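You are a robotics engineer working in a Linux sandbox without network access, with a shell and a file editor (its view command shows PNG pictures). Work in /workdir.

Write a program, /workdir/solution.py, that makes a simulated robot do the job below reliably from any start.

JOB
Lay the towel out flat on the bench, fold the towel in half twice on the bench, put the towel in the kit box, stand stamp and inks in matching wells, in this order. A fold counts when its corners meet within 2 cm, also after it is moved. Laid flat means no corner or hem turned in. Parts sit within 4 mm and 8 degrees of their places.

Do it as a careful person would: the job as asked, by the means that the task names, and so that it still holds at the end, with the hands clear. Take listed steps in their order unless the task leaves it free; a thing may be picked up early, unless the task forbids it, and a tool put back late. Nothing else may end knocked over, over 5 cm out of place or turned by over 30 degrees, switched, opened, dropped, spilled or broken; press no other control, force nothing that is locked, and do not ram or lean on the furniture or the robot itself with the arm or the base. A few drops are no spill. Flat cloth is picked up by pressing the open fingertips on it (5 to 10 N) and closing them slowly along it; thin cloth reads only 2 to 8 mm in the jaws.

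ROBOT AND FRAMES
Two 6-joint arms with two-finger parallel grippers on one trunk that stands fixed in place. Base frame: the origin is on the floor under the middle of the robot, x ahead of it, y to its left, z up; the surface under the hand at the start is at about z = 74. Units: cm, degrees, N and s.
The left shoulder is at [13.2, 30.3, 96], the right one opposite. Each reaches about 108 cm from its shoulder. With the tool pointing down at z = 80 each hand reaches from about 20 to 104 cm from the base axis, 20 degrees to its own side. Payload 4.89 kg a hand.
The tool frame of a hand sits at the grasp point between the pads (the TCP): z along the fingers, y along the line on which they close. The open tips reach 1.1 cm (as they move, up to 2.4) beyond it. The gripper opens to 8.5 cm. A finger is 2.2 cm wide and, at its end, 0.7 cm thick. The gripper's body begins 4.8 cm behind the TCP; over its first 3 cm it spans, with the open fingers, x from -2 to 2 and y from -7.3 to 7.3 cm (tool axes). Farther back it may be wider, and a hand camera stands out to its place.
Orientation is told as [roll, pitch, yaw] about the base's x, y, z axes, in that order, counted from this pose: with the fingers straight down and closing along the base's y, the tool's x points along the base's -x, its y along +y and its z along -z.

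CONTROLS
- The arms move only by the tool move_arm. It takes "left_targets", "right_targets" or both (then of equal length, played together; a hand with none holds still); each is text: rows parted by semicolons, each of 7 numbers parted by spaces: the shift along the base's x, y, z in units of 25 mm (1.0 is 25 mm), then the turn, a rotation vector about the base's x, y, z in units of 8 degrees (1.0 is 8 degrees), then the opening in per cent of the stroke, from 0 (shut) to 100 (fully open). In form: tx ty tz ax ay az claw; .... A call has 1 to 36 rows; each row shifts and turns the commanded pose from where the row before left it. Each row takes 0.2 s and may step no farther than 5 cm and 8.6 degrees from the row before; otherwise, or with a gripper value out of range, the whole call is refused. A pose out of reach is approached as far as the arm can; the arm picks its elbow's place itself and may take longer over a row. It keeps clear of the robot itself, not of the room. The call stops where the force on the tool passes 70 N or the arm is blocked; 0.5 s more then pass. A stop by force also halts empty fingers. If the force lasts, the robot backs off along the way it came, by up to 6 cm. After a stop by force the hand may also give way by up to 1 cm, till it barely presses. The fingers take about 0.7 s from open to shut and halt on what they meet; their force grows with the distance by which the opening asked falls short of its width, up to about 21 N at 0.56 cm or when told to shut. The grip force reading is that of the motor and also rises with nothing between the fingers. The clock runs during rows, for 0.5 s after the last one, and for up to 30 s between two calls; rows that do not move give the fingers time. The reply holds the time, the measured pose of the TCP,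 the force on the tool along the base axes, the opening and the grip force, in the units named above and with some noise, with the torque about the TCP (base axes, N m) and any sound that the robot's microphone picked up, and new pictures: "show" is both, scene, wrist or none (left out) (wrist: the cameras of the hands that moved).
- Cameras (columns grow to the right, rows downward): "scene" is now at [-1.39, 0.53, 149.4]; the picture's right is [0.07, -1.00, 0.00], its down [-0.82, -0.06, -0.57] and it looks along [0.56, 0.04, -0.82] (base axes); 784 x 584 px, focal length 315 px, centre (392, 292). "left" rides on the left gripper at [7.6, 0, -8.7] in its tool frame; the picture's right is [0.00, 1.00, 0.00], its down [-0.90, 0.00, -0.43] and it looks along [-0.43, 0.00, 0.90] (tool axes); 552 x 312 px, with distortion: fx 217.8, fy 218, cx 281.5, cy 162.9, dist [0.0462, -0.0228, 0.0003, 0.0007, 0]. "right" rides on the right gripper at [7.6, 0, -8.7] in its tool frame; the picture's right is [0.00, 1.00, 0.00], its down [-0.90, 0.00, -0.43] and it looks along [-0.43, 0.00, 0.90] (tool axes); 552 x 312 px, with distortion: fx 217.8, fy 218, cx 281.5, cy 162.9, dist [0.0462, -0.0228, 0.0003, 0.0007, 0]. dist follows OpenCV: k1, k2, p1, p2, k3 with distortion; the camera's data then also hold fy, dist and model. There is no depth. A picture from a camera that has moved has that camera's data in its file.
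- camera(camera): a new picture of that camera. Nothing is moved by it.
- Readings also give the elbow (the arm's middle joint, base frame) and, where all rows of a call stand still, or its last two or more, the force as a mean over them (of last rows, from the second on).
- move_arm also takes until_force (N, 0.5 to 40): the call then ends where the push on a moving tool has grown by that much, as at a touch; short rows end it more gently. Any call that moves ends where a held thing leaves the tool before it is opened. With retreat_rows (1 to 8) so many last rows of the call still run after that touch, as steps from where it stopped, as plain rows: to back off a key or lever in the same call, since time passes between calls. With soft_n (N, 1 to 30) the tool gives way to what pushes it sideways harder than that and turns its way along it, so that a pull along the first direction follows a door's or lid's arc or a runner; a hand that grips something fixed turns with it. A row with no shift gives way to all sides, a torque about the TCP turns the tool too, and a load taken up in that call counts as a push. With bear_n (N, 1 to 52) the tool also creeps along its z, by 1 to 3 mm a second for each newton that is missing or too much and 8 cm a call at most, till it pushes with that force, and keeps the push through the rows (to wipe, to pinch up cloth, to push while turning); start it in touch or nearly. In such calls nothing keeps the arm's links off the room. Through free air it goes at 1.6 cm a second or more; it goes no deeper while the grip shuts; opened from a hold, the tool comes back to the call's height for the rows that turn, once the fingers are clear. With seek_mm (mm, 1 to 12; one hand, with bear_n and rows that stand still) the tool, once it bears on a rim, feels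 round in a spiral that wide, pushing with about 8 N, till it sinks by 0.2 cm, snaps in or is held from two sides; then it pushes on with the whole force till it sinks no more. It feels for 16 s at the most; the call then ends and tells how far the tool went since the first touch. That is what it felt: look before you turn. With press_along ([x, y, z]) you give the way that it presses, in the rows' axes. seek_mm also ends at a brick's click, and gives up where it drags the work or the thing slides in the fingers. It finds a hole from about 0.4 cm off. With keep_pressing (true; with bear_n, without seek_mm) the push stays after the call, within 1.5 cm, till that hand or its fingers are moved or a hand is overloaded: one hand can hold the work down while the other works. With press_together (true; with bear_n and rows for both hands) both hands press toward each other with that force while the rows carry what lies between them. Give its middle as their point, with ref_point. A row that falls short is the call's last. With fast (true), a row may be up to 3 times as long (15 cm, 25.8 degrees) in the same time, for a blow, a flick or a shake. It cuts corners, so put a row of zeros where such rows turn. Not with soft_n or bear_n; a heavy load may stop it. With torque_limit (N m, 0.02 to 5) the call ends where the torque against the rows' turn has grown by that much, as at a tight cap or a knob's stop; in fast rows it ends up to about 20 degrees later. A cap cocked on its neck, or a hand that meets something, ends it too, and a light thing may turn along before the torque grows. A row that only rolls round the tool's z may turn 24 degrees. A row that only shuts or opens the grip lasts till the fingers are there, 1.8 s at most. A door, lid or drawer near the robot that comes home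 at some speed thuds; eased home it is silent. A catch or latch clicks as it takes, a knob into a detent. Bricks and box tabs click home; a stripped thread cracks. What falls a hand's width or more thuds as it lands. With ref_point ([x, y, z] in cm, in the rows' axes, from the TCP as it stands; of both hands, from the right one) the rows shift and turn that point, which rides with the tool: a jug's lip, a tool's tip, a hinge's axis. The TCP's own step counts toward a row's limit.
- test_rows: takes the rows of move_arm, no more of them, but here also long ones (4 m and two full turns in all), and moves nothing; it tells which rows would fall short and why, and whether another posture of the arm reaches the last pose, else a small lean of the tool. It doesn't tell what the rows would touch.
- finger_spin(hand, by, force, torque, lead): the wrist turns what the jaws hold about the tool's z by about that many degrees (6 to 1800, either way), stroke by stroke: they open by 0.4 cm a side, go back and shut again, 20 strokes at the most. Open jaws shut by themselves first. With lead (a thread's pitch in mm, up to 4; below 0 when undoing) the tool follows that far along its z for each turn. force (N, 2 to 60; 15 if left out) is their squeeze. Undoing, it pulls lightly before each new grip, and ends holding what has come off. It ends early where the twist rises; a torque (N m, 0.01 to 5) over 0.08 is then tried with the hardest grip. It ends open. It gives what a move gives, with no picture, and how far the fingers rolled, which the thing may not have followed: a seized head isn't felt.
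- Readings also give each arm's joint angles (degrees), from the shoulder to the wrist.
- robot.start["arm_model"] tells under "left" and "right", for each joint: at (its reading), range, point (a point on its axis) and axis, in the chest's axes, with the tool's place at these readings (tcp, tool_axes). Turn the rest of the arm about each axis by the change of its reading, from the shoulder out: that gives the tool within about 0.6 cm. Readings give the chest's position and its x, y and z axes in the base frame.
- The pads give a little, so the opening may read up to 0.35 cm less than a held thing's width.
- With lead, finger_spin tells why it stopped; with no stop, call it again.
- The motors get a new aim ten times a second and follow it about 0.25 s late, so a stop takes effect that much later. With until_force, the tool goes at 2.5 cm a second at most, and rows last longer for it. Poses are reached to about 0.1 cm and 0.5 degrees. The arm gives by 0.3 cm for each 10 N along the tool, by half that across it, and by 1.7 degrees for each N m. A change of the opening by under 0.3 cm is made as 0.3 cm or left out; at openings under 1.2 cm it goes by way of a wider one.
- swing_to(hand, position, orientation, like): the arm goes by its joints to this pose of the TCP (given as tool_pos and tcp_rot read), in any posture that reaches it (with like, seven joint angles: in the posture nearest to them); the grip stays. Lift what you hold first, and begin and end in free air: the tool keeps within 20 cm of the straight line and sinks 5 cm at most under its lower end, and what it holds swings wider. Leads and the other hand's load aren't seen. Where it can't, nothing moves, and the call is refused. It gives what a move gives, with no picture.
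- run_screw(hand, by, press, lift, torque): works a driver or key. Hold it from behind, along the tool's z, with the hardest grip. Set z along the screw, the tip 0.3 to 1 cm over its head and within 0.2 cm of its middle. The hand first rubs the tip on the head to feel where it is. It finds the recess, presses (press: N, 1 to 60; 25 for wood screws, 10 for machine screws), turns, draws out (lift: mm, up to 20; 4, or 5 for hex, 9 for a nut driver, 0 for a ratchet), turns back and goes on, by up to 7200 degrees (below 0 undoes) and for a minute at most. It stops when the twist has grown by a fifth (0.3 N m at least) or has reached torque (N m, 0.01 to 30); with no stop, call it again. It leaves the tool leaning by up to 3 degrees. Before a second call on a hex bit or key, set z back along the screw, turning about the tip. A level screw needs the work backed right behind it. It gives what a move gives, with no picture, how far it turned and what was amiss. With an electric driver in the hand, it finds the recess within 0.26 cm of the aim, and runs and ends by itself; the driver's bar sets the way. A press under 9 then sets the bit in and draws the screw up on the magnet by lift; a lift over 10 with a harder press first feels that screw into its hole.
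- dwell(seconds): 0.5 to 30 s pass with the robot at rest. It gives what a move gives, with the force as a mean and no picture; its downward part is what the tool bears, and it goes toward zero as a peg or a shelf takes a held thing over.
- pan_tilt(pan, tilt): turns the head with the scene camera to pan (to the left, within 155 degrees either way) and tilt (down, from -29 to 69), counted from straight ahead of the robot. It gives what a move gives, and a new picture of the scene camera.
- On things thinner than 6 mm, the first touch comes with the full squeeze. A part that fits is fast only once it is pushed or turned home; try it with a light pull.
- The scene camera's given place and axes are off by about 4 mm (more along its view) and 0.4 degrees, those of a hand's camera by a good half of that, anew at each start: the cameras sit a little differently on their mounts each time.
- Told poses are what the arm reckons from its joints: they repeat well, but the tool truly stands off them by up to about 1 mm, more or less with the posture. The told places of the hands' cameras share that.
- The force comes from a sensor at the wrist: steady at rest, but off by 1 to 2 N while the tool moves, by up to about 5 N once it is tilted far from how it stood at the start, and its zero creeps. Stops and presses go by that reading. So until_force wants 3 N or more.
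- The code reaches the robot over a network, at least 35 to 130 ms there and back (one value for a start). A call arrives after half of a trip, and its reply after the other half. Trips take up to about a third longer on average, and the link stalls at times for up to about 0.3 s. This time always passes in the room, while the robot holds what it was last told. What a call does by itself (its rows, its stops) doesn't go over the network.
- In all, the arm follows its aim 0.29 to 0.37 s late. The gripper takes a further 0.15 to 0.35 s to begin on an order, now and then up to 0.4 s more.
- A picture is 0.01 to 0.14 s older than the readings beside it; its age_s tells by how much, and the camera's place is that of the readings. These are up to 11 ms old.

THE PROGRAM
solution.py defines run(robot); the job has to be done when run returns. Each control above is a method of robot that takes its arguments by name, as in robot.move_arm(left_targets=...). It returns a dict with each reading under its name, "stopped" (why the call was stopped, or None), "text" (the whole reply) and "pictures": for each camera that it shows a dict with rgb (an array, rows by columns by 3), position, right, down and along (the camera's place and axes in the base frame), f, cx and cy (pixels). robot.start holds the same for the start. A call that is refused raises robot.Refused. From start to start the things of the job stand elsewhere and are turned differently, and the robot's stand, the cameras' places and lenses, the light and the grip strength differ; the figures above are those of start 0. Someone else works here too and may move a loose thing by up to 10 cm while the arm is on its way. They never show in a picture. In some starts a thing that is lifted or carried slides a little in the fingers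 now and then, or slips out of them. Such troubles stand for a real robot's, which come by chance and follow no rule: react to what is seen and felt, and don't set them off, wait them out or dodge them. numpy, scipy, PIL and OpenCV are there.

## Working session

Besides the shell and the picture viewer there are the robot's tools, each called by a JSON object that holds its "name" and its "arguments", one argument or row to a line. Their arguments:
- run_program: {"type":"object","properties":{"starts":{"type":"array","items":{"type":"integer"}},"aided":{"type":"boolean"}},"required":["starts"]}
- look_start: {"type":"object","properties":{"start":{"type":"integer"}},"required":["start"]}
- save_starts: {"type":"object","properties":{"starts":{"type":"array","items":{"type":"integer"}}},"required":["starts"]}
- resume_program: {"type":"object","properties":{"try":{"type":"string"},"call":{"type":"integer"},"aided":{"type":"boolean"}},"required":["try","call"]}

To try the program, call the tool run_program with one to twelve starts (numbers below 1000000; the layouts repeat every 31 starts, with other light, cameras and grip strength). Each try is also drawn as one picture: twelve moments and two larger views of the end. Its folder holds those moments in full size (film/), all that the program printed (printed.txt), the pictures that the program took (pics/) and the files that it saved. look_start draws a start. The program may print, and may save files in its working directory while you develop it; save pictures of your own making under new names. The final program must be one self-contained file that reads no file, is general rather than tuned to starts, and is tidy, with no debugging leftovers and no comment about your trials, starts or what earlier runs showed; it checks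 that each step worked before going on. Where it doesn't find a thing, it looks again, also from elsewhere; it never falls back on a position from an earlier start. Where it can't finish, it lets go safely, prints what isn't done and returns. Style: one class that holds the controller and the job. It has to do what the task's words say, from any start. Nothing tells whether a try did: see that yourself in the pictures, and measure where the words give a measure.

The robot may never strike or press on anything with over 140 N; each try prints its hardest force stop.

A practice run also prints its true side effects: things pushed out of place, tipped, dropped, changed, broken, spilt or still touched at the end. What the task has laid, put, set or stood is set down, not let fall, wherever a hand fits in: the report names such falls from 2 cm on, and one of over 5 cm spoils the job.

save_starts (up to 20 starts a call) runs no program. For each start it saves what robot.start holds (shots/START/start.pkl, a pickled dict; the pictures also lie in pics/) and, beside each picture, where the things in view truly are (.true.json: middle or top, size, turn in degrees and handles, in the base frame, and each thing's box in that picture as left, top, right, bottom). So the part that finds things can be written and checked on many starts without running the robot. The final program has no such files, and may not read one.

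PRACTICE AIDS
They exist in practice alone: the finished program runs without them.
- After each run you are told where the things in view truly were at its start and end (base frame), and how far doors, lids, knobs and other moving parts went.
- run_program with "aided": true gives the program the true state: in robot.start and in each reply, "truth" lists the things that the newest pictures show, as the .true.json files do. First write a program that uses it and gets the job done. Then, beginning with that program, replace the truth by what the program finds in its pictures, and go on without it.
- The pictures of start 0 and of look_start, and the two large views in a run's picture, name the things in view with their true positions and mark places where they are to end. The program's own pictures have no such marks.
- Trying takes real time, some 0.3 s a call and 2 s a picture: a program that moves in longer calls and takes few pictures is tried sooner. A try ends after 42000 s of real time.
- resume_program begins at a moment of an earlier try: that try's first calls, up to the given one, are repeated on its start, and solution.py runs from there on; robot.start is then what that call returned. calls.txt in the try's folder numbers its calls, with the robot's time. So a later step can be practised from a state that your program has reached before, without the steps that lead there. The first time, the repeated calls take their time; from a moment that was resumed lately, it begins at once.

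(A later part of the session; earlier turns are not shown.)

```bash
cd /workdir && rm -rf tmp/src_029 && cp -r src tmp/src_029 && cat > tmp/e.py <<'EOF'
import sys; sys.path.insert(0,'dev')
from ed import *
method('10_arm.py','kept_apart','')
method('50_towel_hold.py','backed_off','')
method('50_towel_hold.py','close_up','''
    def close_up(self, grips):
        """For each hand, a closer look at the tip that it is about to pinch."""
        poses = {hand: self.viewpoint(hand, grip.tip.point - grip.tip.out, 22, [grip.pose[3]])
                 for hand, grip in grips.items()}
        self.travel(poses, over=BENCH_Z + 8, opening=STROKE)
        return {hand: self.same_tip(self.silhouette([self.picture(hand)], grip.tip.point, 13, 0.07),
                                    grip.tip) for hand, grip in grips.items()}
''')
sub('50_towel_hold.py','''                                          last_yaw=pose[3] + turn)''','''                                          anchor=middle - (bite + 0.8) / 2 * out,
                                          last_yaw=pose[3] + turn)''')
method('50_towel_hold.py','pinch','''
    def pinch(self, grips, thickness=0.0):
        """Press the open fingertips on the cloth and shut them, the inner one staying in place."""
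        self.touch_down({hand: grip.pose for hand, grip in grips.items()},
                        {hand: grip.bite + 0.8 for hand, grip in grips.items()})
        self.stroke({hand: grip.out for hand, grip in grips.items()}, 0.0, 8,
                    (3, 10 if thickness else 7, 3), thickness)
        self.lift(grips, 1.5, step=1.0)
''')
method('50_towel_hold.py','stroke','''
    def stroke(self, ways, opening, force, timing, thickness=0.0):
        """Bear on the cloth and move the jaws, one finger staying put and one going its way.

        `timing` counts the rows before, during and after the jaws' motion.
        """
        before, during, after = timing
        rows = {}
        for hand, way in ways.items():
            widths = np.linspace(self.opening[hand], opening, during + 1)
            widths = np.pad(widths, (before, after), "edge")
            shifts = widths / 2 - 0.005 * (-1) ** np.arange(len(widths))
            changes = (np.outer(shifts, [*way, 0, 0, 0, 0])
                       - np.outer(self.roll_over(thickness, widths), [0, 0, 0, 0, *way]))
            rows[hand] = self.rows_along(hand, self.pose(hand) + changes - changes[0])
            rows[hand][:, 6] = 100 * widths[1:] / STROKE
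            self.opening[hand] = opening
        self.send(rows, bear_n=force)

    @staticmethod
    def roll_over(thickness, opening):
        """The roll that keeps one fingertip on the bench while the other stands on thick cloth."""
        return np.minimum(np.degrees(thickness / (opening + 0.7)), 16.0)
''')
method('50_towel_hold.py','stance','''
    def stance(self, hand, middle, out, opening, roll=0.0):
        """The most upright stance, turned much as the hand is now; or None."""
        return min(self.stances(hand, middle, out, roll, opening), default=None,
                   key=lambda pose: np.hypot(*pose[4:6]) + abs(pose[3] - self.pose(hand)[3]) / 30)
''')
method('50_towel_hold.py','iron','''
    def iron(self, corners, edges=("aside", "ahead"), inset=1.7):
        """Pin the cloth with one finger and stroke it out to the corner with the other."""
        for edge in edges:
            poses, ways = {}, {}
            for hand, corner in corners.items():
                way = getattr(corner, edge)
                middle = corner.point - inset * corner.out + (inset - 3.9) * way
                pose = self.stance(hand, middle, way, 7.8)
                if pose is not None:
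                    poses[hand], ways[hand] = self.shifted(pose, -3.9 * way), way
            if poses:
                self.touch_down(poses, dict.fromkeys(poses, 0.0))
                self.stroke(ways, 7.1, 4, (0, 8, 7))
                self.lift(poses, 9)
''')
sub('40_towel_see.py','''            out = self.unit(self.unit(point - before) + self.unit(point - after))
            corners[side][hand] = SimpleNamespace(point=point, out=out, missing=box.missing[rank])
''','''            aside, ahead = self.unit(point - np.roll([before, after], rank, axis=0))
            corners[side][hand] = SimpleNamespace(point=point, aside=aside, ahead=ahead,
                                                  out=self.unit(aside + ahead),
                                                  missing=box.missing[rank])
''')
sub('40_towel_see.py','def find_towel(self):','def find_towel(self, distance=52):')
sub('40_towel_see.py','near + [0.0, 8.0]','near + [0.0, (distance - 36) / 2]')
sub('40_towel_see.py','self.look_at(target, 52)','self.look_at(target, distance)')
sub('50_towel_hold.py','''                elif sides < 1.3 and corners < 1.3 and self.in_reach(shape):
                    return shape''','''                elif max(sides, corners) < (1.1 if "iron" in steps[-1:] else 0.5) and self.in_reach(shape):
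                    return shape''')
sub('50_towel_hold.py','''                        self.iron({hand: tip for hand, tip in pair.items() if tip.missing > 0.6 or sides > 1})
''','''                        self.iron({hand: tip for hand, tip in pair.items() if tip.missing > 1.3}, ["out"])
                        self.iron(pair)
''')
method('50_towel_hold.py','release','''
    def release(self, outs, draw=3.5):
        """Open the hands and draw them out from under the cloth."""
        self.set_jaws(outs, 1.6)
        poses = {hand: self.pose(hand) for hand in outs}
        self.move({hand: [self.shifted(pose, (draw - 1) * outs[hand], pose[2] + 0.5),
                          self.shifted(pose, draw * outs[hand], pose[2] + 3),
                          self.at(pose[:2] + draw * outs[hand], BENCH_Z + 11, pose[3])]
                   for hand, pose in poses.items()}, step=2.5)
''')
method('10_arm.py','park','''
    def parked(self, hand):
        aside = 14.0 if hand == "left" else 4.0
        return self.at(self.arms[hand].base[:2] + [42.0, aside], BENCH_Z + 26, 0.0)

    def park(self, hand):
        start = self.pose(hand)
        self.go({hand: [self.shifted(start, z=max(start[2], BENCH_Z + 14)), self.parked(hand)]})

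    def workable(self, hand, pose, opening):
        """Whether a hand can take a pose over the bench while the other one is parked."""
        poses = {hand: pose, OTHER[hand]: self.parked(OTHER[hand])}
        return (self.comfortable(hand, pose, 0.7) and self.headroom(pose, opening) > 0.5
                and self.room_between(poses) > ARM_GAP)
''')
sub('00_head.py','''OUTLINE_STEP''','''PAD_LONG, PAD_SHORT = TOWEL_LONG / 2, TOWEL_SHORT / 2      # the towel, folded twice
LAYER = 0.175                   # thickness of the cloth
OUTLINE_STEP''')
EOF
python3 tmp/e.py; cat > src/60_fold.py <<'EOF'

    # ------------------------------------------------------------------ folding

    def inspect(self, long, short, tolerance):
        """The outline of the folded towel, which has to be a clean rectangle of this size."""
        shape = self.find_towel(20 + 0.68 * long)
        if min(max(self.misfit(shape, *size)) for size in permutations((long, short))) > tolerance:
            raise RuntimeError("the towel's corners don't meet")
        return shape

    def mirrored(self, shape, point, order):
        """Where a point of the towel comes to lie when its corners swap places in this order."""
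        corners = np.float32(self.box_round(shape).corners)
        image = cv2.getPerspectiveTransform(corners, corners[order]) @ [*point, 1.0]
        return image[:2] / image[2]

    def fold_lengthwise(self, shape):
        """Bring the far corners over onto the near ones."""
        corners = self.corners_of(shape)
        grips, goals, paths = self.take(self.plan_pair(corners["far"])), corners["near"], {}
        for hand, grip in grips.items():
            start = self.shifted(self.pose(hand), z=BENCH_Z + 1.0)
            last = self.laying_pose(hand, self.mirrored(shape, grip.anchor, [1, 0, 3, 2]),
                                    BENCH_Z + 1.2, grip.last_yaw, goals[hand].out)
            paths[hand] = [(1 - part) * start + part * last + [0, 0, rise, 0, 0, 0] for part, rise
                           in ((0.12, 4.5), (0.42, 11), (0.58, 11), (0.88, 4.5), (1, 0))]
        self.carry(paths, step=2.0, ease=3)
        self.release({hand: goal.out for hand, goal in goals.items()})
        self.towel_near = shape.centre + TOWEL_SHORT / 4 * goals["left"].ahead
        self.iron(goals)

    def edge_grip(self, hand, point, out, bite, layers):
        """A grip on the middle of an edge that is so many layers thick; or None."""
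        pose = self.stance(hand, point - (bite - 0.8) / 2 * out, out, bite + 0.8,
                           self.roll_over(layers * LAYER, bite + 0.8))
        if pose is None:
            return None
        return SimpleNamespace(hand=hand, pose=pose, out=out, bite=bite, layers=layers,
                               anchor=point - bite * out)

    def take_edge(self, grip, least):
        """Pinch an edge.  If the jaws hold less than this, smooth it out again and give False."""
        self.pinch({grip.hand: grip}, grip.layers * LAYER)
        if self.width(grip.hand) > least:
            return True
        self.lift([grip.hand], -2.0, step=0.4, ease=1, until_force=3.5)
        self.stroke({grip.hand: grip.out}, grip.bite + 0.8, 4, (0, 8, 5), grip.layers * LAYER)
        self.lift([grip.hand], 9)
        return False

    def crosswise_plans(self, shape, bite):
        """The ways for one hand to take either end of the strip over to the other end."""
        corners = self.corners_of(shape)
        ends = {end: (corners["near"][end].point + corners["far"][end].point) / 2 for end in HANDS}
        for hand, end in product(HANDS, HANDS):
            out, stack = self.unit(ends[end] - ends[OTHER[end]]), corners["near"][OTHER[end]]
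            grip = self.edge_grip(hand, ends[end], out, bite, 2)
            if grip is None:
                continue
            goal = self.mirrored(shape, grip.anchor, [3, 2, 1, 0]) + 0.6 * stack.ahead
            last = self.laying_pose(hand, goal, BENCH_Z + 1.8, grip.pose[3], -out)
            path = [self.at((grip.anchor + goal) / 2, BENCH_Z + PAD_LONG - bite + 1.4, last[3]),
                    self.at(goal + 3.1 * out, BENCH_Z + 6.5, last[3], last[4:6] / 2), last]
            if self.gap(last, goal) < 0.1 and all(self.workable(hand, pose, 1.6)
                                                  for pose in (grip.pose, last)):
                cost = (np.hypot(*grip.pose[4:6]) + np.linalg.norm(last[4:6] - 35 * out)
                        + 8 * out @ self.unit(shape.centre - self.box.bay))
                yield SimpleNamespace(grip=grip, path=path, stack=stack, cost=cost)

    def fold_crosswise(self, tolerance):
        """Fold the strip end over end.  Gives the heading of the new crease from the middle."""
        for bite in (4.5, 5.2, 4.1):
            shape = self.inspect(TOWEL_LONG, PAD_SHORT, tolerance)
            plan = min(self.crosswise_plans(shape, bite), key=lambda plan: plan.cost, default=None)
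            if plan and self.take_edge(plan.grip, 0.5):
                hand, out = plan.grip.hand, plan.grip.out
                self.make_way(hand, [self.pose(hand)] + plan.path)
                self.carry({hand: plan.path[:1]}, step=2.0, ease=3)
                self.carry({hand: plan.path[1:]}, step=1.5, ease=3)
                self.release({hand: -out})
                self.towel_near = shape.centre - PAD_LONG / 2 * out
                self.iron({hand: plan.stack}, ["aside"], 2.8)
                return self.heading(out)
        raise RuntimeError("the end of the folded towel could not be pinched")

    # ------------------------------------------------------------------ into the box

    def box_towel(self, heading, tolerance):
        """Slide the towel behind the box, then draw it by its crease over the wall into the bay.

        It never hangs free, so its layers stay as they are.
        """
        bites = [2.0, 2.4, 2.8]
        for _ in range(8):
            self.find_box()
            placing = self.placing(self.inspect(PAD_LONG, PAD_SHORT, tolerance), heading)
            ready, heading = self.ready_placing(placing[2]), placing[2]
            plan = self.plan_entry(placing, bites[0])
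            if plan is None or self.gap(placing, ready) > 2.5 or abs(heading - ready[2]) > 7:
                heading = self.shove(self.route(placing, ready))
            elif self.take_edge(plan.grip, 0.2):
                return self.draw_in(plan, tolerance)
            else:
                bites = np.roll(bites, -1)
        raise RuntimeError("the towel could not be brought to the box")

    def placing(self, shape, heading):
        """Middle (x, y) and heading of the folded towel, which heads roughly this way."""
        corners = self.box_round(shape).corners
        sides = np.roll(corners, -1, axis=0) - corners
        turns = [self.wrap(self.heading(way) - heading) for way in sides - np.roll(sides, 2, axis=0)]
        return np.append(corners.mean(axis=0), heading + min(turns, key=abs))

    def ready_placing(self, heading):
        """Where the towel has to lie, crease toward the box, for a hand to draw it in."""
        away = self.box.along * np.sign(self.box.along @ self.box.bay)
        heading += self.wrap(self.heading(-away) - heading)
        for gap, aside in product((7.0, 5.5, 4.5, 3.5), (0, -2, 2, -4, 4)):
            middle = self.box.bay + (BOX_HALF + gap + PAD_LONG / 2) * away + aside * self.box.across
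            if all(self.plan_entry(np.append(middle + error * away, heading), 2.0)
                   for error in (0.5, -0.5)):
                return np.append(middle, heading)
        raise RuntimeError("no hand reaches behind the box")

    def plan_entry(self, placing, bite):
        """A grip on the crease, and the pose in which it is laid in the bay; or None."""
        out = self.toward(placing[2])
        inward = self.box.along * np.sign(self.box.along @ out)
        goal = self.box.bay + (PAD_LONG / 2 - bite + 0.2) * inward
        grips = [self.edge_grip(hand, placing[:2] + PAD_LONG / 2 * out, out, bite, 4) for hand in HANDS]
        plans = []
        for grip, slope in product(filter(None, grips), (25, 15, 5, -5)):
            yaw = grip.pose[3] + self.wrap(self.heading(inward) - placing[2])
            last = self.at(goal, TRAY_Z + 1.5, yaw, -slope * inward)
            if self.workable(grip.hand, last, 1.6):
                plans.append(SimpleNamespace(grip=grip, last=last, inward=inward,
                                             cost=3 * np.hypot(*grip.pose[4:6]) - slope))
        return min(plans, key=lambda plan: plan.cost, default=None)

    def route(self, start, goal):
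        """Placings that lead the folded towel to a goal, round whatever stands in between."""
        def cost(route):
            ahead = self.toward(route[:, 2]).T
            rim = route[:, None, :2] + RIM * [PAD_LONG, PAD_SHORT] @ np.stack(
                [ahead, self.leftward(ahead.T).T], axis=1)
            margin = np.minimum(self.clearance(rim), self.on_bench(rim)).min(axis=1)
            span = np.min([np.linalg.norm(route[:, :2] + 7 * ahead - arm.base[:2], axis=1)
                           for arm in self.arms.values()], axis=0)
            return (5 * np.maximum(3 - margin, 0).sum() + max(span.max(), 90)
                    + 0.2 * np.linalg.norm(np.diff(rim, axis=0), axis=2).mean(axis=1).sum())

        vias = [(start + goal) / 2 + [x, y, share * (goal[2] - start[2])] for x, y, share
                in product(range(-6, 31, 3), range(-24, 25, 6), (0, -0.5, -0.25, 0.25, 0.5))]
        return min((np.vstack([np.linspace(start, via, 7), np.linspace(via, goal, 7)[1:]])
                    for via in vias), key=cost)

    def plan_shove(self, route):
        """The hand, and its poses, that follow most of a route without shifting on the towel."""
        best = SimpleNamespace(merit=-np.inf)
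        for lean, forward, turn, hand in product((0, 15, -15, 27, -27, 38, -38), (0, 4, 7.5),
                                                 range(0, 360, 30), HANDS):
            strain = abs(lean) / 14 + forward / 10
            if (len(route) - strain > best.merit
                    and forward + 4.4 * abs(np.sin(np.radians(turn))) < 10):
                poses = (self.at(placing[:2] + forward * self.toward(placing[2]), BENCH_Z + 1.5,
                                 placing[2] + turn, lean * self.toward(placing[2] + turn))
                         for placing in route)
                poses = list(takewhile(lambda pose: self.workable(hand, pose, 8.0), poses))
                twists = [self.posture(hand, pose).twist for pose in poses]
                if (len(poses) > 1 and len(poses) - strain > best.merit
                        and abs(np.diff(twists)).max() < 90):
                    best = SimpleNamespace(merit=len(poses) - strain, hand=hand, poses=poses)
        if best.merit == -np.inf:
            raise RuntimeError("no hand can slide the towel")
        return best.hand, best.poses

    def shove(self, route):
        """Press two spread fingertips on the towel and slide it.  Gives its new heading."""
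        hand, poses = self.plan_shove(route)
        self.make_way(hand, poses)
        self.touch_down({hand: poses[0]}, {hand: 8.0})
        z = self.pose(hand)[2]
        self.move({hand: [self.shifted(pose, z=z) for pose in poses[1:]]}, step=1.5, bear_n=5)
        self.lift([hand], 9)
        reached = min(range(len(poses)), key=lambda i: np.linalg.norm(
            np.append(poses[i][:2] - self.pose(hand)[:2], self.wrap(poses[i][3] - self.pose(hand)[3]) / 5)))
        self.towel_near = route[reached, :2]
        return route[reached, 2]

    def draw_in(self, plan, tolerance):
        """Draw the pinched towel over the wall, lay it in the bay, and see that it lies there."""
        hand, start = plan.grip.hand, self.pose(plan.grip.hand)
        path = [self.at(start[:2] + plan.inward, BENCH_Z + 7, start[3], -25 * plan.inward),
                self.shifted(plan.last, -3 * plan.inward, BENCH_Z + 6), plan.last]
        self.make_way(hand, [start] + path)
        self.carry({hand: path}, step=1.2, ease=3)
        self.release({hand: plan.inward}, draw=1.4)
        self.towel_near = self.box.bay
        self.find_box()
        shape = self.inspect(PAD_LONG, PAD_SHORT, tolerance + 1.5)
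        axes = np.column_stack([self.box.along, self.box.across])
        if (abs((shape.outline - self.box.bay) @ axes) > BAY_HALVES + 0.5).any():
            raise RuntimeError("the towel hangs over the wall of the box")

EOF
python3 - <<'EOF'
import sys; sys.path.insert(0,'/workdir/dev')
from ed import *
sub('00_head.py','permutations, product','permutations, product, takewhile')
sub('00_head.py','BOX_HALF, BOX_DEPTH = 14.5, 3.1\n','BOX_HALF, BOX_DEPTH = 14.5, 3.1\nBAY_HALVES = np.array([13.8, 10.5])     # of the box\'s compartment for the towel\n')
sub('00_head.py','OUTLINE_STEP = 0.2\n','''OUTLINE_STEP = 0.2
RIM = np.array([(a, b) for a in np.linspace(-0.5, 0.5, 11) for b in np.linspace(-0.5, 0.5, 9)
                if 0.5 in (abs(a), abs(b))])        # points round a unit square
''')
sub('30_survey.py','''        rim = np.array([(a, b) for a in np.linspace(-1, 1, 11) for b in np.linspace(-1, 1, 9)
                        if 1 in (abs(a), abs(b))]) * [TOWEL_LONG / 2, TOWEL_SHORT / 2]
''','')
sub('30_survey.py','rim @ [left, ahead]','RIM * [TOWEL_LONG, TOWEL_SHORT] @ [left, ahead]')
EOF
dev/build.sh; cat > tmp/p.py <<'EOF'
import sys,time; sys.path.insert(0,'dev')
from off import *
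def shp(j,c,u,L,W):
    v=j.leftward(u); K=[c+a*L/2*u+b*W/2*v for a,b in((1,1),(-1,1),(-1,-1),(1,-1))]
    o=np.vstack([np.linspace(K[i],K[(i+1)%4],100)[:-1] for i in range(4)]); return SimpleNamespace(outline=j.evened(o),centre=c)
r=lambda v:str(np.round(v).astype(int).tolist()).replace(' ','')
for s in map(int,sys.argv[1:]) if sys.argv[1:] else LAY:
    j=job(s); t=time.time(); sh=shp(j,j.on_site(-8.6,0),j.site.left,47.3,17.2)
    P=sorted(j.crosswise_plans(sh,4.5),key=lambda p:p.cost)
    print(s,len(P),end=' ')
    if not P: print(); continue
    p=P[0]; print(p.grip.hand[0],r(p.grip.pose),r(p.path[-1][4:]),end=' | ')
    pl=np.append(sh.centre-PAD_LONG/2*p.grip.out,j.heading(p.grip.out))
    try:
        ready=j.ready_placing(pl[2]); e=j.plan_entry(ready,2.0); print('ready',r(ready[:2]-j.box.bay),e.grip.hand[0],r(e.grip.pose[4:]),r(e.last[4:]),end=' | ')
        for k in range(4):
            R=j.route(pl,ready); h,ps=j.plan_shove(R); pl=R[len(ps)-1]; print(h[0],len(ps),'f%d'%round(j.gap(ps[0],R[0])),'l%d'%round(np.hypot(*ps[0][4:])),r(R[6]) if k==0 else '',end='; ')
            if len(ps)==len(R): break
    except RuntimeError as e: print(e,end='')
    print(round(time.time()-t,1))
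EOF
python3 tmp/p.py
```

```text
0 4 l [75,-17,74,0,10,3] [0,-35] | ready [33,0] r [11,0] [15,0] | l 13 f0 l0 [76,20,-135]; 0.2
1 3 l [56,-2,74,0,0,3] [0,-35] | ready [33,0] r [11,0] [15,0] | r 13 f0 l0 [86,-1,-158]; 0.2
2 4 r [75,23,74,0,16,-3] [0,35] | ready [33,0] r [11,0] [15,0] | l 13 f0 l0 [76,4,135]; 0.2
3 3 l [56,8,74,0,0,3] [0,-35] | ready [33,0] l [11,0] [15,0] | r 13 f8 l0 [86,9,-158]; 0.4
4 2 l [60,13,74,0,0,3] [0,-35] | ready [33,0] l [11,0] [15,0] | l 13 f7 l15 [91,14,-158]; 1.1
5 3 l [70,-7,74,0,0,3] [0,-35] | ready [33,0] r [11,0] [15,0] | r 13 f8 l15 [101,-6,-158]; 0.8
6 3 l [61,3,74,0,0,3] [0,-35] | ready [33,0] r [11,0] [15,0] | r 13 f8 l0 [91,4,-158]; 0.4
7 3 l [51,3,74,0,0,3] [0,-35] | ready [33,0] l [11,0] [15,0] | r 13 f0 l0 [81,4,-158]; 0.2
8 4 r [71,19,74,5,0,-3] [-3,35] | ready [33,0] l [11,0] [15,0] | r 13 f0 l0 [75,-15,116]; 0.3
9 3 l [66,-2,74,0,0,3] [0,-35] | ready [33,0] r [11,0] [15,0] | r 13 f4 l15 [93,5,-158]; 0.7
11 4 l [69,-16,74,0,0,3] [0,-35] | ready [33,0] l [11,0] [15,0] | l 13 f0 l0 [71,8,-135]; 0.2
12 4 r [71,23,74,0,10,-3] [0,35] | ready [33,0] r [11,0] [5,0] | r 13 f0 l0 [71,4,135]; 0.2
15 2 l [70,3,74,0,0,3] [0,-35] | ready [33,0] r [11,0] [15,0] | r 13 f8 l15 [101,4,-158]; 0.6
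16 3 l [80,28,74,-5,0,-3] [10,22] | ready [33,0] r [11,10] [15,0] | l 13 f0 l0 [80,6,109]; 0.3
17 2 l [74,7,74,-5,0,3] [-3,-35] | no hand reaches behind the box0.2
18 4 l [79,-18,74,0,14,3] [0,-35] | ready [33,0] r [11,0] [15,0] | l 13 f0 l0 [83,20,-135]; 0.2
22 2 l [50,38,74,-10,1,3] [-6,-34] | ready [33,0] l [11,0] [15,0] | l 13 f0 l0 [83,39,-160]; 0.2
25 4 l [56,-12,74,0,0,3] [0,-35] | ready [33,0] r [11,0] [15,0] | r 13 f0 l0 [86,-11,-158]; 0.2
26 2 l [63,6,74,-20,1,3] [-12,-33] | ready [33,0] l [11,0] [15,0] | l 13 f4 l0 [79,13,-145]; 0.4
29 3 l [61,-27,74,0,0,3] [0,-35] | ready [33,0] r [11,0] [15,0] | r 13 f0 l0 [91,-26,-158]; 0.2
```

```bash
cd /workdir && python3 - <<'EOF'
import sys; sys.path.insert(0,'/workdir/dev')
from off import *
j=job(17); o=np.array([-1.,0])
for aside in (0,-4):
  for gap in (4,4.5,5,5.5,6,7):
    print(aside,gap,end=': ')
    for roll,lean in ((11.5,0),(16,0),(16,14),(20,0)):
        p=j.at(j.box.bay+[14.5+gap+.6,aside],74,90,[roll,lean]); print(round(j.posture('right',j.shifted(p,z=76)).spare,1),round(j.headroom(p,2.8),1),end=' | ')
    print()
EOF
```

```text
0 4: 0.5 0.4 | 2.3 -0.0 | 4.1 -0.6 | 3.8 -0.4 | 
0 4.5: -0.0 0.4 | 1.8 -0.0 | 3.6 -0.6 | 3.3 -0.4 | 
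0 5: -0.5 0.4 | 1.3 -0.0 | 3.1 -0.6 | 2.8 -0.4 | 
0 5.5: -1.0 0.4 | 0.8 -0.0 | 2.6 -0.6 | 2.3 -0.4 | 
0 6: -1.4 2.4 | 0.4 -0.0 | 2.2 0.3 | 1.9 -0.4 | 
0 7: -2.4 2.4 | -0.6 2.1 | 1.2 1.8 | 0.9 1.9 | 
-4 4: 1.7 0.4 | 3.6 -0.0 | 5.2 -0.6 | 5.1 -0.4 | 
-4 4.5: 1.2 0.4 | 3.1 -0.0 | 4.7 -0.6 | 4.6 -0.4 | 
-4 5: 0.8 0.4 | 2.6 -0.0 | 4.2 -0.6 | 4.1 -0.4 | 
-4 5.5: 0.3 0.4 | 2.1 -0.0 | 3.7 -0.6 | 3.6 -0.4 | 
-4 6: -0.2 2.4 | 1.6 -0.0 | 3.2 0.3 | 3.2 -0.4 | 
-4 7: -1.2 2.4 | 0.7 2.1 | 2.2 1.8 | 2.2 1.9 | 
```

```bash
cd /workdir && python3 - <<'EOF'
import sys; sys.path.insert(0,'/workdir/dev')
from ed import *
method('60_fold.py','edge_grip','''
    def edge_grip(self, hand, point, out, bite, thickness):
        """A grip on an edge of the folded towel; or None."""
        pose = self.stance(hand, point - (bite - 0.8) / 2 * out, out, bite + 0.8,
                           self.roll_over(thickness, bite + 0.8))
        if pose is None:
            return None
        return SimpleNamespace(hand=hand, pose=pose, out=out, bite=bite, thickness=thickness,
                               anchor=point - bite * out)
''')
s=open('src/60_fold.py').read().replace('grip.layers * LAYER','grip.thickness').replace('out, bite, 2)','out, bite, 2 * LAYER)'); open('src/60_fold.py','w').write(s)
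sub('60_fold.py','''out, out, bite, 4) for hand in HANDS]''','''out, out, bite, layers * LAYER)
                 for hand, layers in product(HANDS, (4, 6))]''')
sub('60_fold.py','product((7.0, 5.5, 4.5, 3.5), (0, -2, 2, -4, 4))','product((7.5, 8.5, 6.5), (0, -2, 2, -4, 4))')
EOF
dev/build.sh; python3 tmp/p.py 17 15 5 4 16
cat > dev/x.py <<'EOF'
def after(name,tag,look=False):
    f=getattr(Dev,name)
    def wrapper(self,*a,**k):
        r=f(self,*a,**k)
        if self.phase:
            if look: self.call('camera',camera='scene')
            gaps(self,self.phase+'.'+tag)
            if name=='find_towel': b=self.box_round(r); log('>> BOX',self.n,b.sides,b.missing,round(b.stray,1))
            if name=='pinch': log('>> w',*[(h[0],self.width(h),g.bite,round(np.hypot(*g.pose[4:6]))) for h,g in a[0].items()])
        return r
    setattr(Dev,name,wrapper)
Dev.phase=''
after('release','rel',True); after('find_towel','see'); after('pinch','pin',True)
@guarded
def run(j):
    j.survey(); log('>> @site',j.site.centre,j.site.angle)
    for k in range(2):
        j.phase=''; shape=j.lay_flat(); log('>> FLAT',j.n,round(j.state['time']))
        try:
            j.phase='f1'; j.fold_lengthwise(shape)
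            j.phase='f2'; h=j.fold_crosswise(3)
            j.phase='bx'; j.box_towel(h,3); log('>> BOXED',j.n,round(j.state['time']))
        except RuntimeError as e:
            log('>> ERR',j.n,str(e)[:100]); j.phase=''; j.put_down()
        if j.state['time']>700: break
EOF
dev/build.sh dev/harness.py dev/x.py; nproc
```

```text
17 2 l [74,7,74,-5,0,3] [-3,-35] | ready [34,0] r [16,24] [15,0] | r 13 f8 l38 [104,15,-137]; 2.0
15 2 l [70,3,74,0,0,3] [0,-35] | ready [34,0] r [11,0] [15,0] | r 13 f4 l27 [98,10,-135]; 1.6
5 3 l [70,-7,74,0,0,3] [0,-35] | ready [34,0] r [11,0] [15,0] | r 13 f8 l15 [101,-6,-158]; 0.9
4 2 l [60,13,74,0,0,3] [0,-35] | ready [34,0] l [11,0] [15,0] | l 13 f7 l15 [88,20,-135]; 1.6
16 3 l [80,28,74,-5,0,-3] [10,22] | ready [34,0] r [11,10] [15,0] | l 13 f0 l0 [80,6,109]; 0.3
2
```

{"name": "run_program", "arguments": {
  "starts": [1,2,5,8,11,16,17,22],
  "aided": true
}}

```text
start 1: the program ran to its end; ended at 436 s after 184 calls; force stops 0; side effects: towel is still touched; picture: runs/030_start1/film.png
truly, at the start (base frame, cm): towel middle [75.6, 25.4, 76.8], its own corners [[71.7, 38.5, 74.1], [82.8, 27.7, 74.1], [62.9, 14.8, 74.1], [74.1, 34.4, 78.4]], 15% lying open; bench top [82.3, -29.5, 74.0], turned -90.0 degrees; kit box top [58.8, -21.2, 74.5], turned -90.0 degrees; dot stamp middle [59.9, -47.3, 77.6], turned -177.0 degrees; red ink pot middle [66.5, -47.0, 76.9], turned -87.0 degrees; yellow ink pot middle [53.4, -47.7, 76.9], turned -87.0 degrees; green ink pot middle [46.8, -48.0, 76.9], turned -87.0 degrees; blue ink pot middle [73.1, -46.6, 76.9], turned -87.0 degrees; ink tray middle [59.9, -47.3, 74.5], turned -87.0 degrees; kit box middle [58.8, -24.5, 75.8], turned -90.0 degrees
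truly, at the end (base frame, cm): towel middle [61.1, 22.1, 74.3], its own corners [[52.1, -1.0, 74.4], [54.7, 45.3, 74.8], [54.9, 45.5, 74.8], [52.1, 0.0, 74.5]], 49% lying open; bench top [82.3, -29.5, 74.0], turned -90.0 degrees; kit box top [60.0, -21.7, 74.5], turned -92.0 degrees; dot stamp middle [59.9, -47.3, 77.6], turned -177.0 degrees; red ink pot middle [66.5, -47.0, 76.9], turned -87.0 degrees; yellow ink pot middle [53.4, -47.7, 76.9], turned -87.0 degrees; green ink pot middle [46.8, -48.0, 76.9], turned -87.0 degrees; blue ink pot middle [73.1, -46.6, 76.9], turned -87.0 degrees; kit box middle [59.9, -25.0, 75.8], turned -92.0 degrees; ink tray middle [59.9, -47.3, 74.5], turned -87.0 degrees
EXC                                             ^^^^^
AttributeError: 'types.SimpleNamespace' object has no attribute 'tip'

start 2: the program ran to its end; ended at 612 s after 251 calls; force stops 0; side effects: towel is still touched; picture: runs/030_start2/film.png
truly, at the start (base frame, cm): towel middle [64.0, 68.7, 76.2], its own corners [[56.5, 79.6, 74.1], [69.2, 70.8, 74.1], [53.1, 56.8, 74.2], [65.1, 79.3, 74.1]], 17% lying open; bench top [67.3, 10.5, 74.0], turned -90.0 degrees; kit box top [43.8, 18.8, 74.5], turned -90.0 degrees; dot stamp middle [47.8, -6.9, 77.6], turned 179.0 degrees; red ink pot middle [54.1, -6.0, 76.9], turned 98.0 degrees; yellow ink pot middle [41.2, -6.8, 76.9], turned -91.0 degrees; green ink pot middle [34.6, -6.7, 76.9], turned -91.0 degrees; blue ink pot middle [61.0, -7.2, 76.9], turned -91.0 degrees; ink tray middle [47.8, -6.9, 74.5], turned -91.0 degrees; kit box middle [43.8, 15.5, 75.8], turned -90.0 degrees
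truly, at the end (base frame, cm): towel middle [62.6, 55.7, 74.7], its own corners [[83.6, 62.1, 74.1], [46.7, 35.5, 74.1], [59.0, 37.6, 74.1], [65.3, 72.2, 75.0]], 48% lying open; bench top [67.3, 10.5, 74.0], turned -90.0 degrees; kit box top [43.8, 18.8, 74.5], turned -90.0 degrees; blue ink pot middle [61.0, -7.2, 76.9], turned -91.0 degrees; kit box middle [43.8, 15.5, 75.8], turned -90.0 degrees
EXC  RuntimeError(self.state["stopped"] or "a hand did not get to its place")
RuntimeError: a hand did not get to its place

start 5: the program ran to its end; ended at 680 s after 289 calls; force stops 0; side effects: none; picture: runs/030_start5/film.png
truly, at the start (base frame, cm): towel middle [82.5, 28.4, 76.5], its own corners [[81.6, 41.9, 74.1], [87.7, 27.5, 74.1], [71.2, 27.6, 74.1], [88.0, 37.8, 74.1]], 20% lying open; bench top [97.3, -34.5, 74.0], turned -90.0 degrees; kit box top [73.8, -26.2, 74.5], turned -90.0 degrees; dot stamp middle [73.4, -54.0, 77.6], turned 179.0 degrees; red ink pot middle [78.7, -53.9, 76.9], turned -12.0 degrees; yellow ink pot middle [66.8, -53.9, 76.9], turned -91.0 degrees; green ink pot middle [60.2, -53.7, 76.9], turned -91.0 degrees; blue ink pot middle [86.6, -54.3, 76.9], turned -91.0 degrees; kit box middle [73.8, -29.5, 75.8], turned -90.0 degrees; ink tray middle [73.4, -54.0, 74.5], turned -91.0 degrees
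truly, at the end (base frame, cm): towel middle [63.7, 21.2, 74.2], its own corners [[51.2, 41.1, 73.1], [59.9, -2.4, 74.3], [59.9, -3.7, 74.1], [52.6, 41.3, 70.3]], 50% lying open; bench top [97.3, -34.5, 74.0], turned -90.0 degrees; kit box top [73.8, -26.2, 74.5], turned -90.0 degrees; dot stamp middle [73.4, -54.0, 77.6], turned 179.0 degrees; red ink pot middle [78.7, -53.9, 76.9], turned -12.0 degrees; yellow ink pot middle [66.8, -53.9, 76.9], turned -91.0 degrees; green ink pot middle [60.2, -53.7, 76.9], turned -91.0 degrees; blue ink pot middle [86.6, -54.3, 76.9], turned -91.0 degrees; kit box middle [73.8, -29.5, 75.8], turned -90.0 degrees

start 8: the program ran to its end; ended at 467 s after 196 calls; force stops 0; side effects: towel is still touched; picture: runs/030_start8/film.png
truly, at the start (base frame, cm): towel middle [55.6, 36.4, 76.4], its own corners [[50.2, 48.7, 74.1], [60.9, 37.1, 74.1], [44.8, 27.1, 74.1], [58.8, 45.9, 74.1]], 18% lying open; bench top [67.3, -24.5, 74.0], turned -90.0 degrees; kit box top [43.8, -16.2, 74.5], turned -90.0 degrees; dot stamp middle [48.0, -42.9, 77.6], turned -170.0 degrees; red ink pot middle [54.5, -41.7, 76.9], turned -80.0 degrees; yellow ink pot middle [42.3, -42.9, 76.9], turned -169.0 degrees; green ink pot middle [35.0, -45.2, 76.9], turned -80.0 degrees; blue ink pot middle [61.0, -40.5, 76.9], turned -80.0 degrees; ink tray middle [48.0, -42.9, 74.5], turned -80.0 degrees; kit box middle [43.8, -19.5, 75.8], turned -90.0 degrees
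truly, at the end (base frame, cm): towel middle [60.4, 26.4, 74.4], its own corners [[55.8, 50.3, 74.9], [48.0, 6.8, 75.0], [53.5, 4.9, 75.3], [64.0, 49.3, 74.9]], 48% lying open; bench top [67.3, -24.5, 74.0], turned -90.0 degrees; kit box top [43.8, -16.2, 74.5], turned -90.0 degrees; dot stamp middle [48.0, -42.9, 77.6], turned -170.0 degrees; red ink pot middle [54.5, -41.7, 76.9], turned -80.0 degrees; yellow ink pot middle [42.3, -42.9, 76.9], turned -169.0 degrees; green ink pot middle [35.0, -45.2, 76.9], turned -80.0 degrees; blue ink pot middle [61.0, -40.5, 76.9], turned -80.0 degrees; ink tray middle [48.0, -42.9, 74.5], turned -80.0 degrees; kit box middle [43.8, -19.5, 75.8], turned -90.0 degrees
EXC                                             ^^^^^
AttributeError: 'types.SimpleNamespace' object has no attribute 'tip'

start 11: the program ran to its end; ended at 376 s after 166 calls; force stops 0; side effects: towel is still touched; picture: runs/030_start11/film.png
truly, at the start (base frame, cm): towel middle [51.0, 49.5, 76.4], its own corners [[47.1, 62.4, 74.2], [57.1, 50.6, 74.1], [39.1, 42.3, 74.1], [48.7, 59.0, 77.1]], 17% lying open; bench top [62.3, -9.5, 74.0], turned -90.0 degrees; kit box top [38.8, -1.2, 74.5], turned -90.0 degrees; dot stamp middle [43.6, -28.6, 77.6], turned 178.0 degrees; red ink pot middle [50.6, -30.0, 76.9], turned -94.0 degrees; yellow ink pot middle [37.0, -28.3, 76.9], turned -92.0 degrees; green ink pot middle [30.4, -28.1, 76.9], turned -92.0 degrees; blue ink pot middle [56.8, -29.2, 76.9], turned -92.0 degrees; ink tray middle [43.6, -28.6, 74.5], turned -92.0 degrees; kit box middle [38.8, -4.5, 75.8], turned -90.0 degrees
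truly, at the end (base frame, cm): towel middle [71.6, 5.5, 74.4], its own corners [[63.5, 28.9, 74.1], [64.0, -17.5, 75.0], [65.2, -18.4, 74.6], [63.9, 27.2, 76.7]], 49% lying open; bench top [62.3, -9.5, 74.0], turned -90.0 degrees; kit box top [38.8, -1.2, 74.5], turned -90.0 degrees; dot stamp middle [43.6, -28.6, 77.6], turned 178.0 degrees; red ink pot middle [50.6, -30.0, 76.9], turned -94.0 degrees; yellow ink pot middle [37.0, -28.3, 76.9], turned -92.0 degrees; green ink pot middle [30.4, -28.1, 76.9], turned -92.0 degrees; blue ink pot middle [56.8, -29.2, 76.9], turned -92.0 degrees; ink tray middle [43.6, -28.6, 74.5], turned -92.0 degrees; kit box middle [38.8, -4.5, 75.8], turned -90.0 degrees
EXC                                             ^^^^^
AttributeError: 'types.SimpleNamespace' object has no attribute 'tip'

start 16: the program ran to its end; ended at 308 s after 144 calls; force stops 0; side effects: towel is still touched; picture: runs/030_start16/film.png
truly, at the start (base frame, cm): towel middle [68.4, 85.1, 77.0], its own corners [[62.0, 96.3, 74.1], [74.4, 87.3, 74.1], [59.4, 74.8, 74.1], [69.8, 95.5, 79.1]], 14% lying open; bench top [72.3, 20.5, 74.0], turned -90.0 degrees; kit box top [48.8, 28.8, 74.5], turned -90.0 degrees; dot stamp middle [53.6, 0.7, 77.6], turned 176.0 degrees; red ink pot middle [60.2, 0.2, 76.9], turned -94.0 degrees; yellow ink pot middle [47.0, 1.2, 76.9], turned -94.0 degrees; green ink pot middle [40.4, 1.6, 76.9], turned -94.0 degrees; blue ink pot middle [66.8, -0.2, 76.9], turned -94.0 degrees; ink tray middle [53.6, 0.7, 74.5], turned -94.0 degrees; kit box middle [48.8, 25.5, 75.8], turned -90.0 degrees
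truly, at the end (base frame, cm): towel middle [77.6, 7.1, 74.4], its own corners [[76.3, -15.5, 74.5], [69.6, 28.8, 77.4], [67.8, 28.7, 74.1], [74.8, -17.0, 74.8]], 44% lying open; bench top [72.3, 20.5, 74.0], turned -90.0 degrees; kit box top [48.8, 28.8, 74.5], turned -90.0 degrees; dot stamp middle [53.6, 0.7, 77.6], turned 176.0 degrees; red ink pot middle [60.2, 0.2, 76.9], turned -94.0 degrees; yellow ink pot middle [47.0, 1.2, 76.9], turned -94.0 degrees; blue ink pot middle [66.8, -0.2, 76.9], turned -94.0 degrees; kit box middle [48.8, 25.5, 75.8], turned -90.0 degrees; ink tray middle [53.6, 0.7, 74.5], turned -94.0 degrees
EXC                                             ^^^^^
AttributeError: 'types.SimpleNamespace' object has no attribute 'tip'

start 17: the program ran to its end; ended at 389 s after 175 calls; force stops 0; side effects: towel on the floor; picture: runs/030_start17/film.png
truly, at the start (base frame, cm): towel middle [94.3, 36.6, 76.5], its own corners [[89.0, 48.9, 74.2], [100.1, 38.1, 74.1], [84.3, 32.8, 74.1], [95.1, 47.9, 77.5]], 19% lying open; bench top [102.3, -19.5, 74.0], turned -90.0 degrees; kit box top [78.8, -11.2, 74.5], turned -90.0 degrees; dot stamp middle [82.3, -36.9, 77.6], turned 173.0 degrees; red ink pot middle [88.9, -37.7, 76.9], turned -97.0 degrees; yellow ink pot middle [75.8, -36.0, 76.9], turned -97.0 degrees; green ink pot middle [69.3, -35.2, 76.9], turned -97.0 degrees; blue ink pot middle [95.2, -37.4, 76.9], turned -163.0 degrees; ink tray middle [82.3, -36.9, 74.5], turned -97.0 degrees; kit box middle [78.8, -14.5, 75.8], turned -90.0 degrees
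truly, at the end (base frame, cm): towel middle [48.9, -20.0, 1.8], its own corners [[58.6, -28.6, 0.1], [52.5, -11.5, 2.7], [32.5, -16.5, 0.1], [51.3, -7.1, 1.8]], 22% lying open; bench top [102.3, -19.5, 74.0], turned -90.0 degrees; kit box top [78.8, -11.2, 74.5], turned -90.0 degrees; dot stamp middle [82.3, -36.9, 77.6], turned 173.0 degrees; red ink pot middle [88.9, -37.7, 76.9], turned -97.0 degrees; yellow ink pot middle [75.8, -36.0, 76.9], turned -97.0 degrees; green ink pot middle [69.3, -35.2, 76.9], turned -97.0 degrees; blue ink pot middle [95.2, -37.4, 76.9], turned -163.0 degrees
EXC ise RuntimeError("the towel or the kit is nowhere to be seen")
RuntimeError: the towel or the kit is nowhere to be seen

start 22: the program ran to its end; ended at 335 s after 138 calls; force stops 0; side effects: none; picture: runs/030_start22/film.png
truly, at the start (base frame, cm): towel middle [74.1, 66.5, 76.9], its own corners [[65.5, 76.5, 74.1], [79.3, 69.9, 74.2], [66.8, 53.8, 74.1], [70.6, 76.8, 79.0]], 16% lying open; bench top [77.3, 10.5, 74.0], turned -90.0 degrees; kit box top [53.8, 18.8, 74.5], turned -90.0 degrees; dot stamp middle [54.7, -8.7, 77.6], turned 175.0 degrees; red ink pot middle [61.3, -9.2, 76.9], turned -95.0 degrees; yellow ink pot middle [48.2, -8.1, 76.9], turned -95.0 degrees; green ink pot middle [41.6, -7.6, 76.9], turned -95.0 degrees; blue ink pot middle [66.9, -8.7, 76.9], turned -12.0 degrees; ink tray middle [54.7, -8.7, 74.5], turned -95.0 degrees; kit box middle [53.8, 15.5, 75.8], turned -90.0 degrees
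truly, at the end (base frame, cm): towel middle [60.6, 61.9, 74.2], its own corners [[42.2, 44.8, 74.2], [62.7, 87.0, 74.1], [61.8, 86.2, 74.8], [46.2, 42.9, 75.1]], 53% lying open; bench top [77.3, 10.5, 74.0], turned -90.0 degrees; red ink pot middle [61.3, -9.2, 76.9], turned -95.0 degrees; blue ink pot middle [66.9, -8.7, 76.9], turned -12.0 degrees; kit box middle [53.8, 15.5, 75.8], turned -90.0 degrees
EXC  RuntimeError(self.state["stopped"] or "a hand did not get to its place")
RuntimeError: a hand did not get to its place
```

```bash
cd /workdir; cat > dev/gs.py <<'EOF'
# compact summary of towel runs: gs.py RUNPREFIX
import sys,glob,re; sys.path.insert(0,'dev'); from t5 import *
for run in sorted(glob.glob('runs/'+sys.argv[1]+'*'),key=lambda r:int(r.split('start')[1])):
    R={r[0]:r for r in recs(run)}; o=[]
    for l in open(run+'/log.txt'):
        w=l.split()
        if l.startswith('>> GAP') and not w[2].endswith('pin'):
            K=np.array(R[int(w[3])][3]['towel']['own_corners']); D=np.linalg.norm(K[:,None]-K,axis=2)
            o.append(f'{w[2]}@{w[3]} '+(f'{D.max():.1f}' if D.max()<25 else f'{D[0,3]:.1f}/{D[1,2]:.1f}'))
        elif l.startswith('>> w'): o.append('w'+','.join(re.findall(r"', ([\d.]+),",l)))
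        elif re.match('>> (FLAT|BOXED|ERR|PART|DONE)',l): o.append(('\n  ' if 'FLAT' in l else '')+' '.join(w[1:])[:60])
        elif re.match(r'\w*Error',l): o.append(l.strip()[:80])
    print(run[5:],' '.join(o))
EOF
python3 dev/gs.py 030
```

```text
030_start1 
  FLAT 142 344 w0.15,0.3 f1.rel@154 32.0/33.8 w0.19 f1.rel@165 1.8/1.0 f2.see@179 0.9/0.3 AttributeError: 'types.SimpleNamespace' object has no attribute 'tip'
030_start2 RuntimeError: a hand did not get to its place
030_start5 
  FLAT 130 316 w0.24,0.15 f1.rel@142 31.9/33.6 w0.2 f1.rel@153 3.0/1.4 f2.see@168 2.0/1.3 ERR 168 the towel's corners don't meet 
  FLAT 252 600 w0.09,0.2 f1.rel@264 32.8/32.7 w0.24 f1.rel@275 2.5/1.6 f2.see@287 3.1/1.3 ERR 287 the towel's corners don't meet
030_start8 
  FLAT 154 370 w0.17,0.07 f1.rel@166 32.5/33.5 w0.2 f1.rel@177 9.3/5.7 f2.see@191 8.3/4.9 AttributeError: 'types.SimpleNamespace' object has no attribute 'tip'
030_start11 
  FLAT 125 287 w0.15,0.0 f1.rel@137 34.1/33.2 w0.23,0.15 f1.rel@150 2.2/1.1 f2.see@162 1.1/1.6 AttributeError: 'types.SimpleNamespace' object has no attribute 'tip'
030_start16 
  FLAT 104 223 w0.19,0.0 f1.rel@116 32.7/32.2 w0.29 f1.rel@127 4.9/5.0 f2.see@139 2.1/5.5 AttributeError: 'types.SimpleNamespace' object has no attribute 'tip'
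030_start17 RuntimeError: the towel or the kit is nowhere to be seen
030_start22 
  FLAT 124 305 w0.17,0.25 ERR 134 a hand did not get to its place RuntimeError: a hand did not get to its place
```

```bash
cd /workdir && sed -i "s/self.heading(g.tip.out)/self.heading(getattr(g,'tip',g).out)/" dev/harness.py; grep -h @site runs/030_start{1,2,5,8,11,16,17,22}/log.txt | tr '\n' ' '; rm -f tmp/a.png; cat > dev/maps.py <<'EOF'
import sys,glob,pickle,cv2,numpy as np
T=[]
for run in sys.argv[1:]:
    c=pickle.load(open(sorted(glob.glob(run+'/ctx*.pkl'))[0],'rb')); b=c['bench']; s=c['site']
    im=np.zeros(b.inside.shape+(3,),np.uint8); im[b.inside>0]=(150,190,220); im[b.clear<0]=(60,60,160); im[b.clutter]=(0,200,200)
    px=lambda p:((np.asarray(p)-b.grid.origin)/.5)[...,::-1].astype(np.int32)
    cv2.polylines(im,[px([s.centre+a*17.2*s.ahead+l*23.6*s.left for a,l in((1,1),(1,-1),(-1,-1),(-1,1))])],True,(255,0,0))
    sys.path.insert(0,'dev'); from t5 import recs
    t=recs(run)[5][3]['bench_top']['top']; cv2.rectangle(im,px([t[0]-41.5,t[1]-79]),px([t[0]+41.5,t[1]+79]),(0,255,0))
    im=cv2.resize(im[::-1,::-1],None,fx=.75,fy=.75); cv2.putText(im,run[5:],(2,12),0,.4,(255,255,255)); T.append(im)
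T+=[T[0]*0]*(-len(T)%4); cv2.imwrite('tmp/a.png',np.vstack([np.hstack(T[i:i+4]) for i in range(0,len(T),4)]))
EOF
python3 dev/maps.py runs/030_start{1,2,5,8,11,16,17,22}
```

```text
>> @site [68. 20.] 0.0 >> @site [72. 53.] -35.0 >> @site [78. 15.] 0.0 >> @site [74. 20.] -20.0 >> @site [79.  7.] 0.0 >> @site [89.  5.] 0.0 >> @site [83. 29.] -5.0 >> @site [64. 58.] -15.0 
```

View /workdir/tmp/a.png

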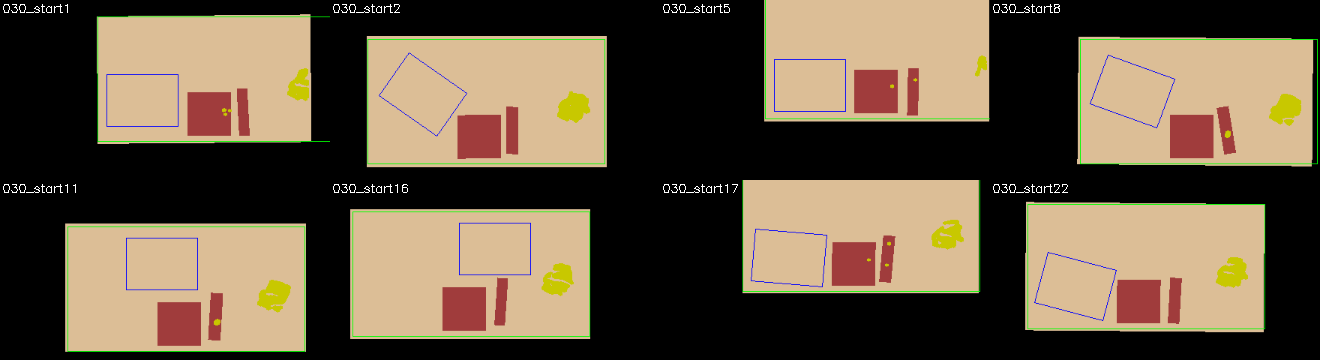

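```bash
cd /workdir && rm -f tmp/a.png; grep -E '^>> ' runs/030_start17/log.txt | grep -v SEEN | cut -c4-60 | sed -E 's/ c[0-3] \[[^]]*\]//g; s/ lean.*//' | tr '\n' ';'; echo; grep -E '^1[456][0-9] ' runs/030_start17/log.txt | grep -vE 'look_at|close_up|touch_down|map_room' | cut -d' ' -f1,4- | cut -c1-175; python3 dev/crop.py tmp/a.png 4 $(ls runs/030_start17/v*.png | tail -3) $(ls runs/030_start5/v*.png | tail -9)
```

```text
@site [83. 29.] -5.0;pinch 17 l w 0.16;trail done 21;pinch 33 l w 0.0;pinch 41 l w 0.29;spread done 47;pinch 62 l w 0.31;pinch 70 r w 0.31;spread done 76;pinch 90 l w 0.13;pinch 98 l w 0.31;trail done 102;pinch 114 l w 0.16;spread done 120;pinch 135 l w 0.16;pinch 143 r w 0.36;spread done 149;draw_out FAILED at 156 the towel is not where it was;put_down done 158;find_towel FAILED at 175 the towel or the kit is nowhere ;
142 take/pinch/stroke  r[67.1,7.7,74.2,-55.5,1.9,1.1] F[-0.6,-0.3,8.4] w0.36 
143 take/pinch/lift  r[67.0,7.6,75.2,-55.6,1.9,1.1] F[0.4,0.9,-0.8] w0.36 
144 lay_flat/spread/carry  l[84.9,50.7,112.4,84.9,0.2,-0.1] F[0.4,-1.3,1.5] w0.16 r[81.0,7.2,112.4,-94.6,14.5,10.0] F[-0.2,0.1,-1.6] w0.36 
145 lay_flat/spread  l[85.3,56.8,112.4,84.8,2.4,0.4] F[-0.3,-3.0,1.0] w0.16 r[81.0,7.5,112.4,-94.7,14.6,10.1] F[-0.6,3.0,-1.3] w0.36 stopped in row 15 (right hand): the force 
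146 lay_flat/spread/carry  l[100.3,51.7,104.8,85.3,20.5,2.4] F[0.2,-1.2,2.4] w0.16 r[96.0,3.5,104.8,-94.9,29.7,15.4] F[-1.8,1.6,-1.0] w0.36 
147 lay_flat/spread/carry  l[69.5,54.4,75.0,40.0,22.4,-26.7] F[1.0,-1.4,2.3] w0.16 r[65.3,6.3,75.0,-50.0,26.9,22.3] F[-1.0,1.2,-0.1] w0.36 
148 spread/release/set_jaws  l[69.5,54.4,75.0,40.0,22.4,-26.7] F[1.1,-0.2,2.1] w1.56 r[65.3,6.3,75.0,-50.0,26.9,22.3] F[-1.2,0.4,-0.5] w1.56 
149 lay_flat/spread/release  l[67.2,57.1,85.0,39.8,0.1,-0.1] F[0.0,-0.2,1.0] w1.56 r[62.6,4.1,85.0,-50.2,0.2,0.3] F[0.0,0.6,-1.3] w1.56 
152 travel/make_way/park  r[48.0,-38.1,100.0,0.1,0.1,-0.2] F[-0.2,0.4,-0.7] w1.56 
157 lay_flat/put_down/set_jaws  l[67.3,51.8,84.8,59.1,0.1,-0.2] F[0.2,-0.3,1.0] w2.96 r[48.0,-38.0,100.0,0.1,0.1,-0.2] F[-0.3,0.7,-0.8] w3.04 
158 lay_flat/put_down  l[67.3,51.8,88.0,59.1,0.1,-0.2] F[0.3,-0.4,1.7] w2.96 r[48.0,-38.0,100.0,0.1,0.1,-0.2] F[0.0,0.7,-0.5] w3.04 
```

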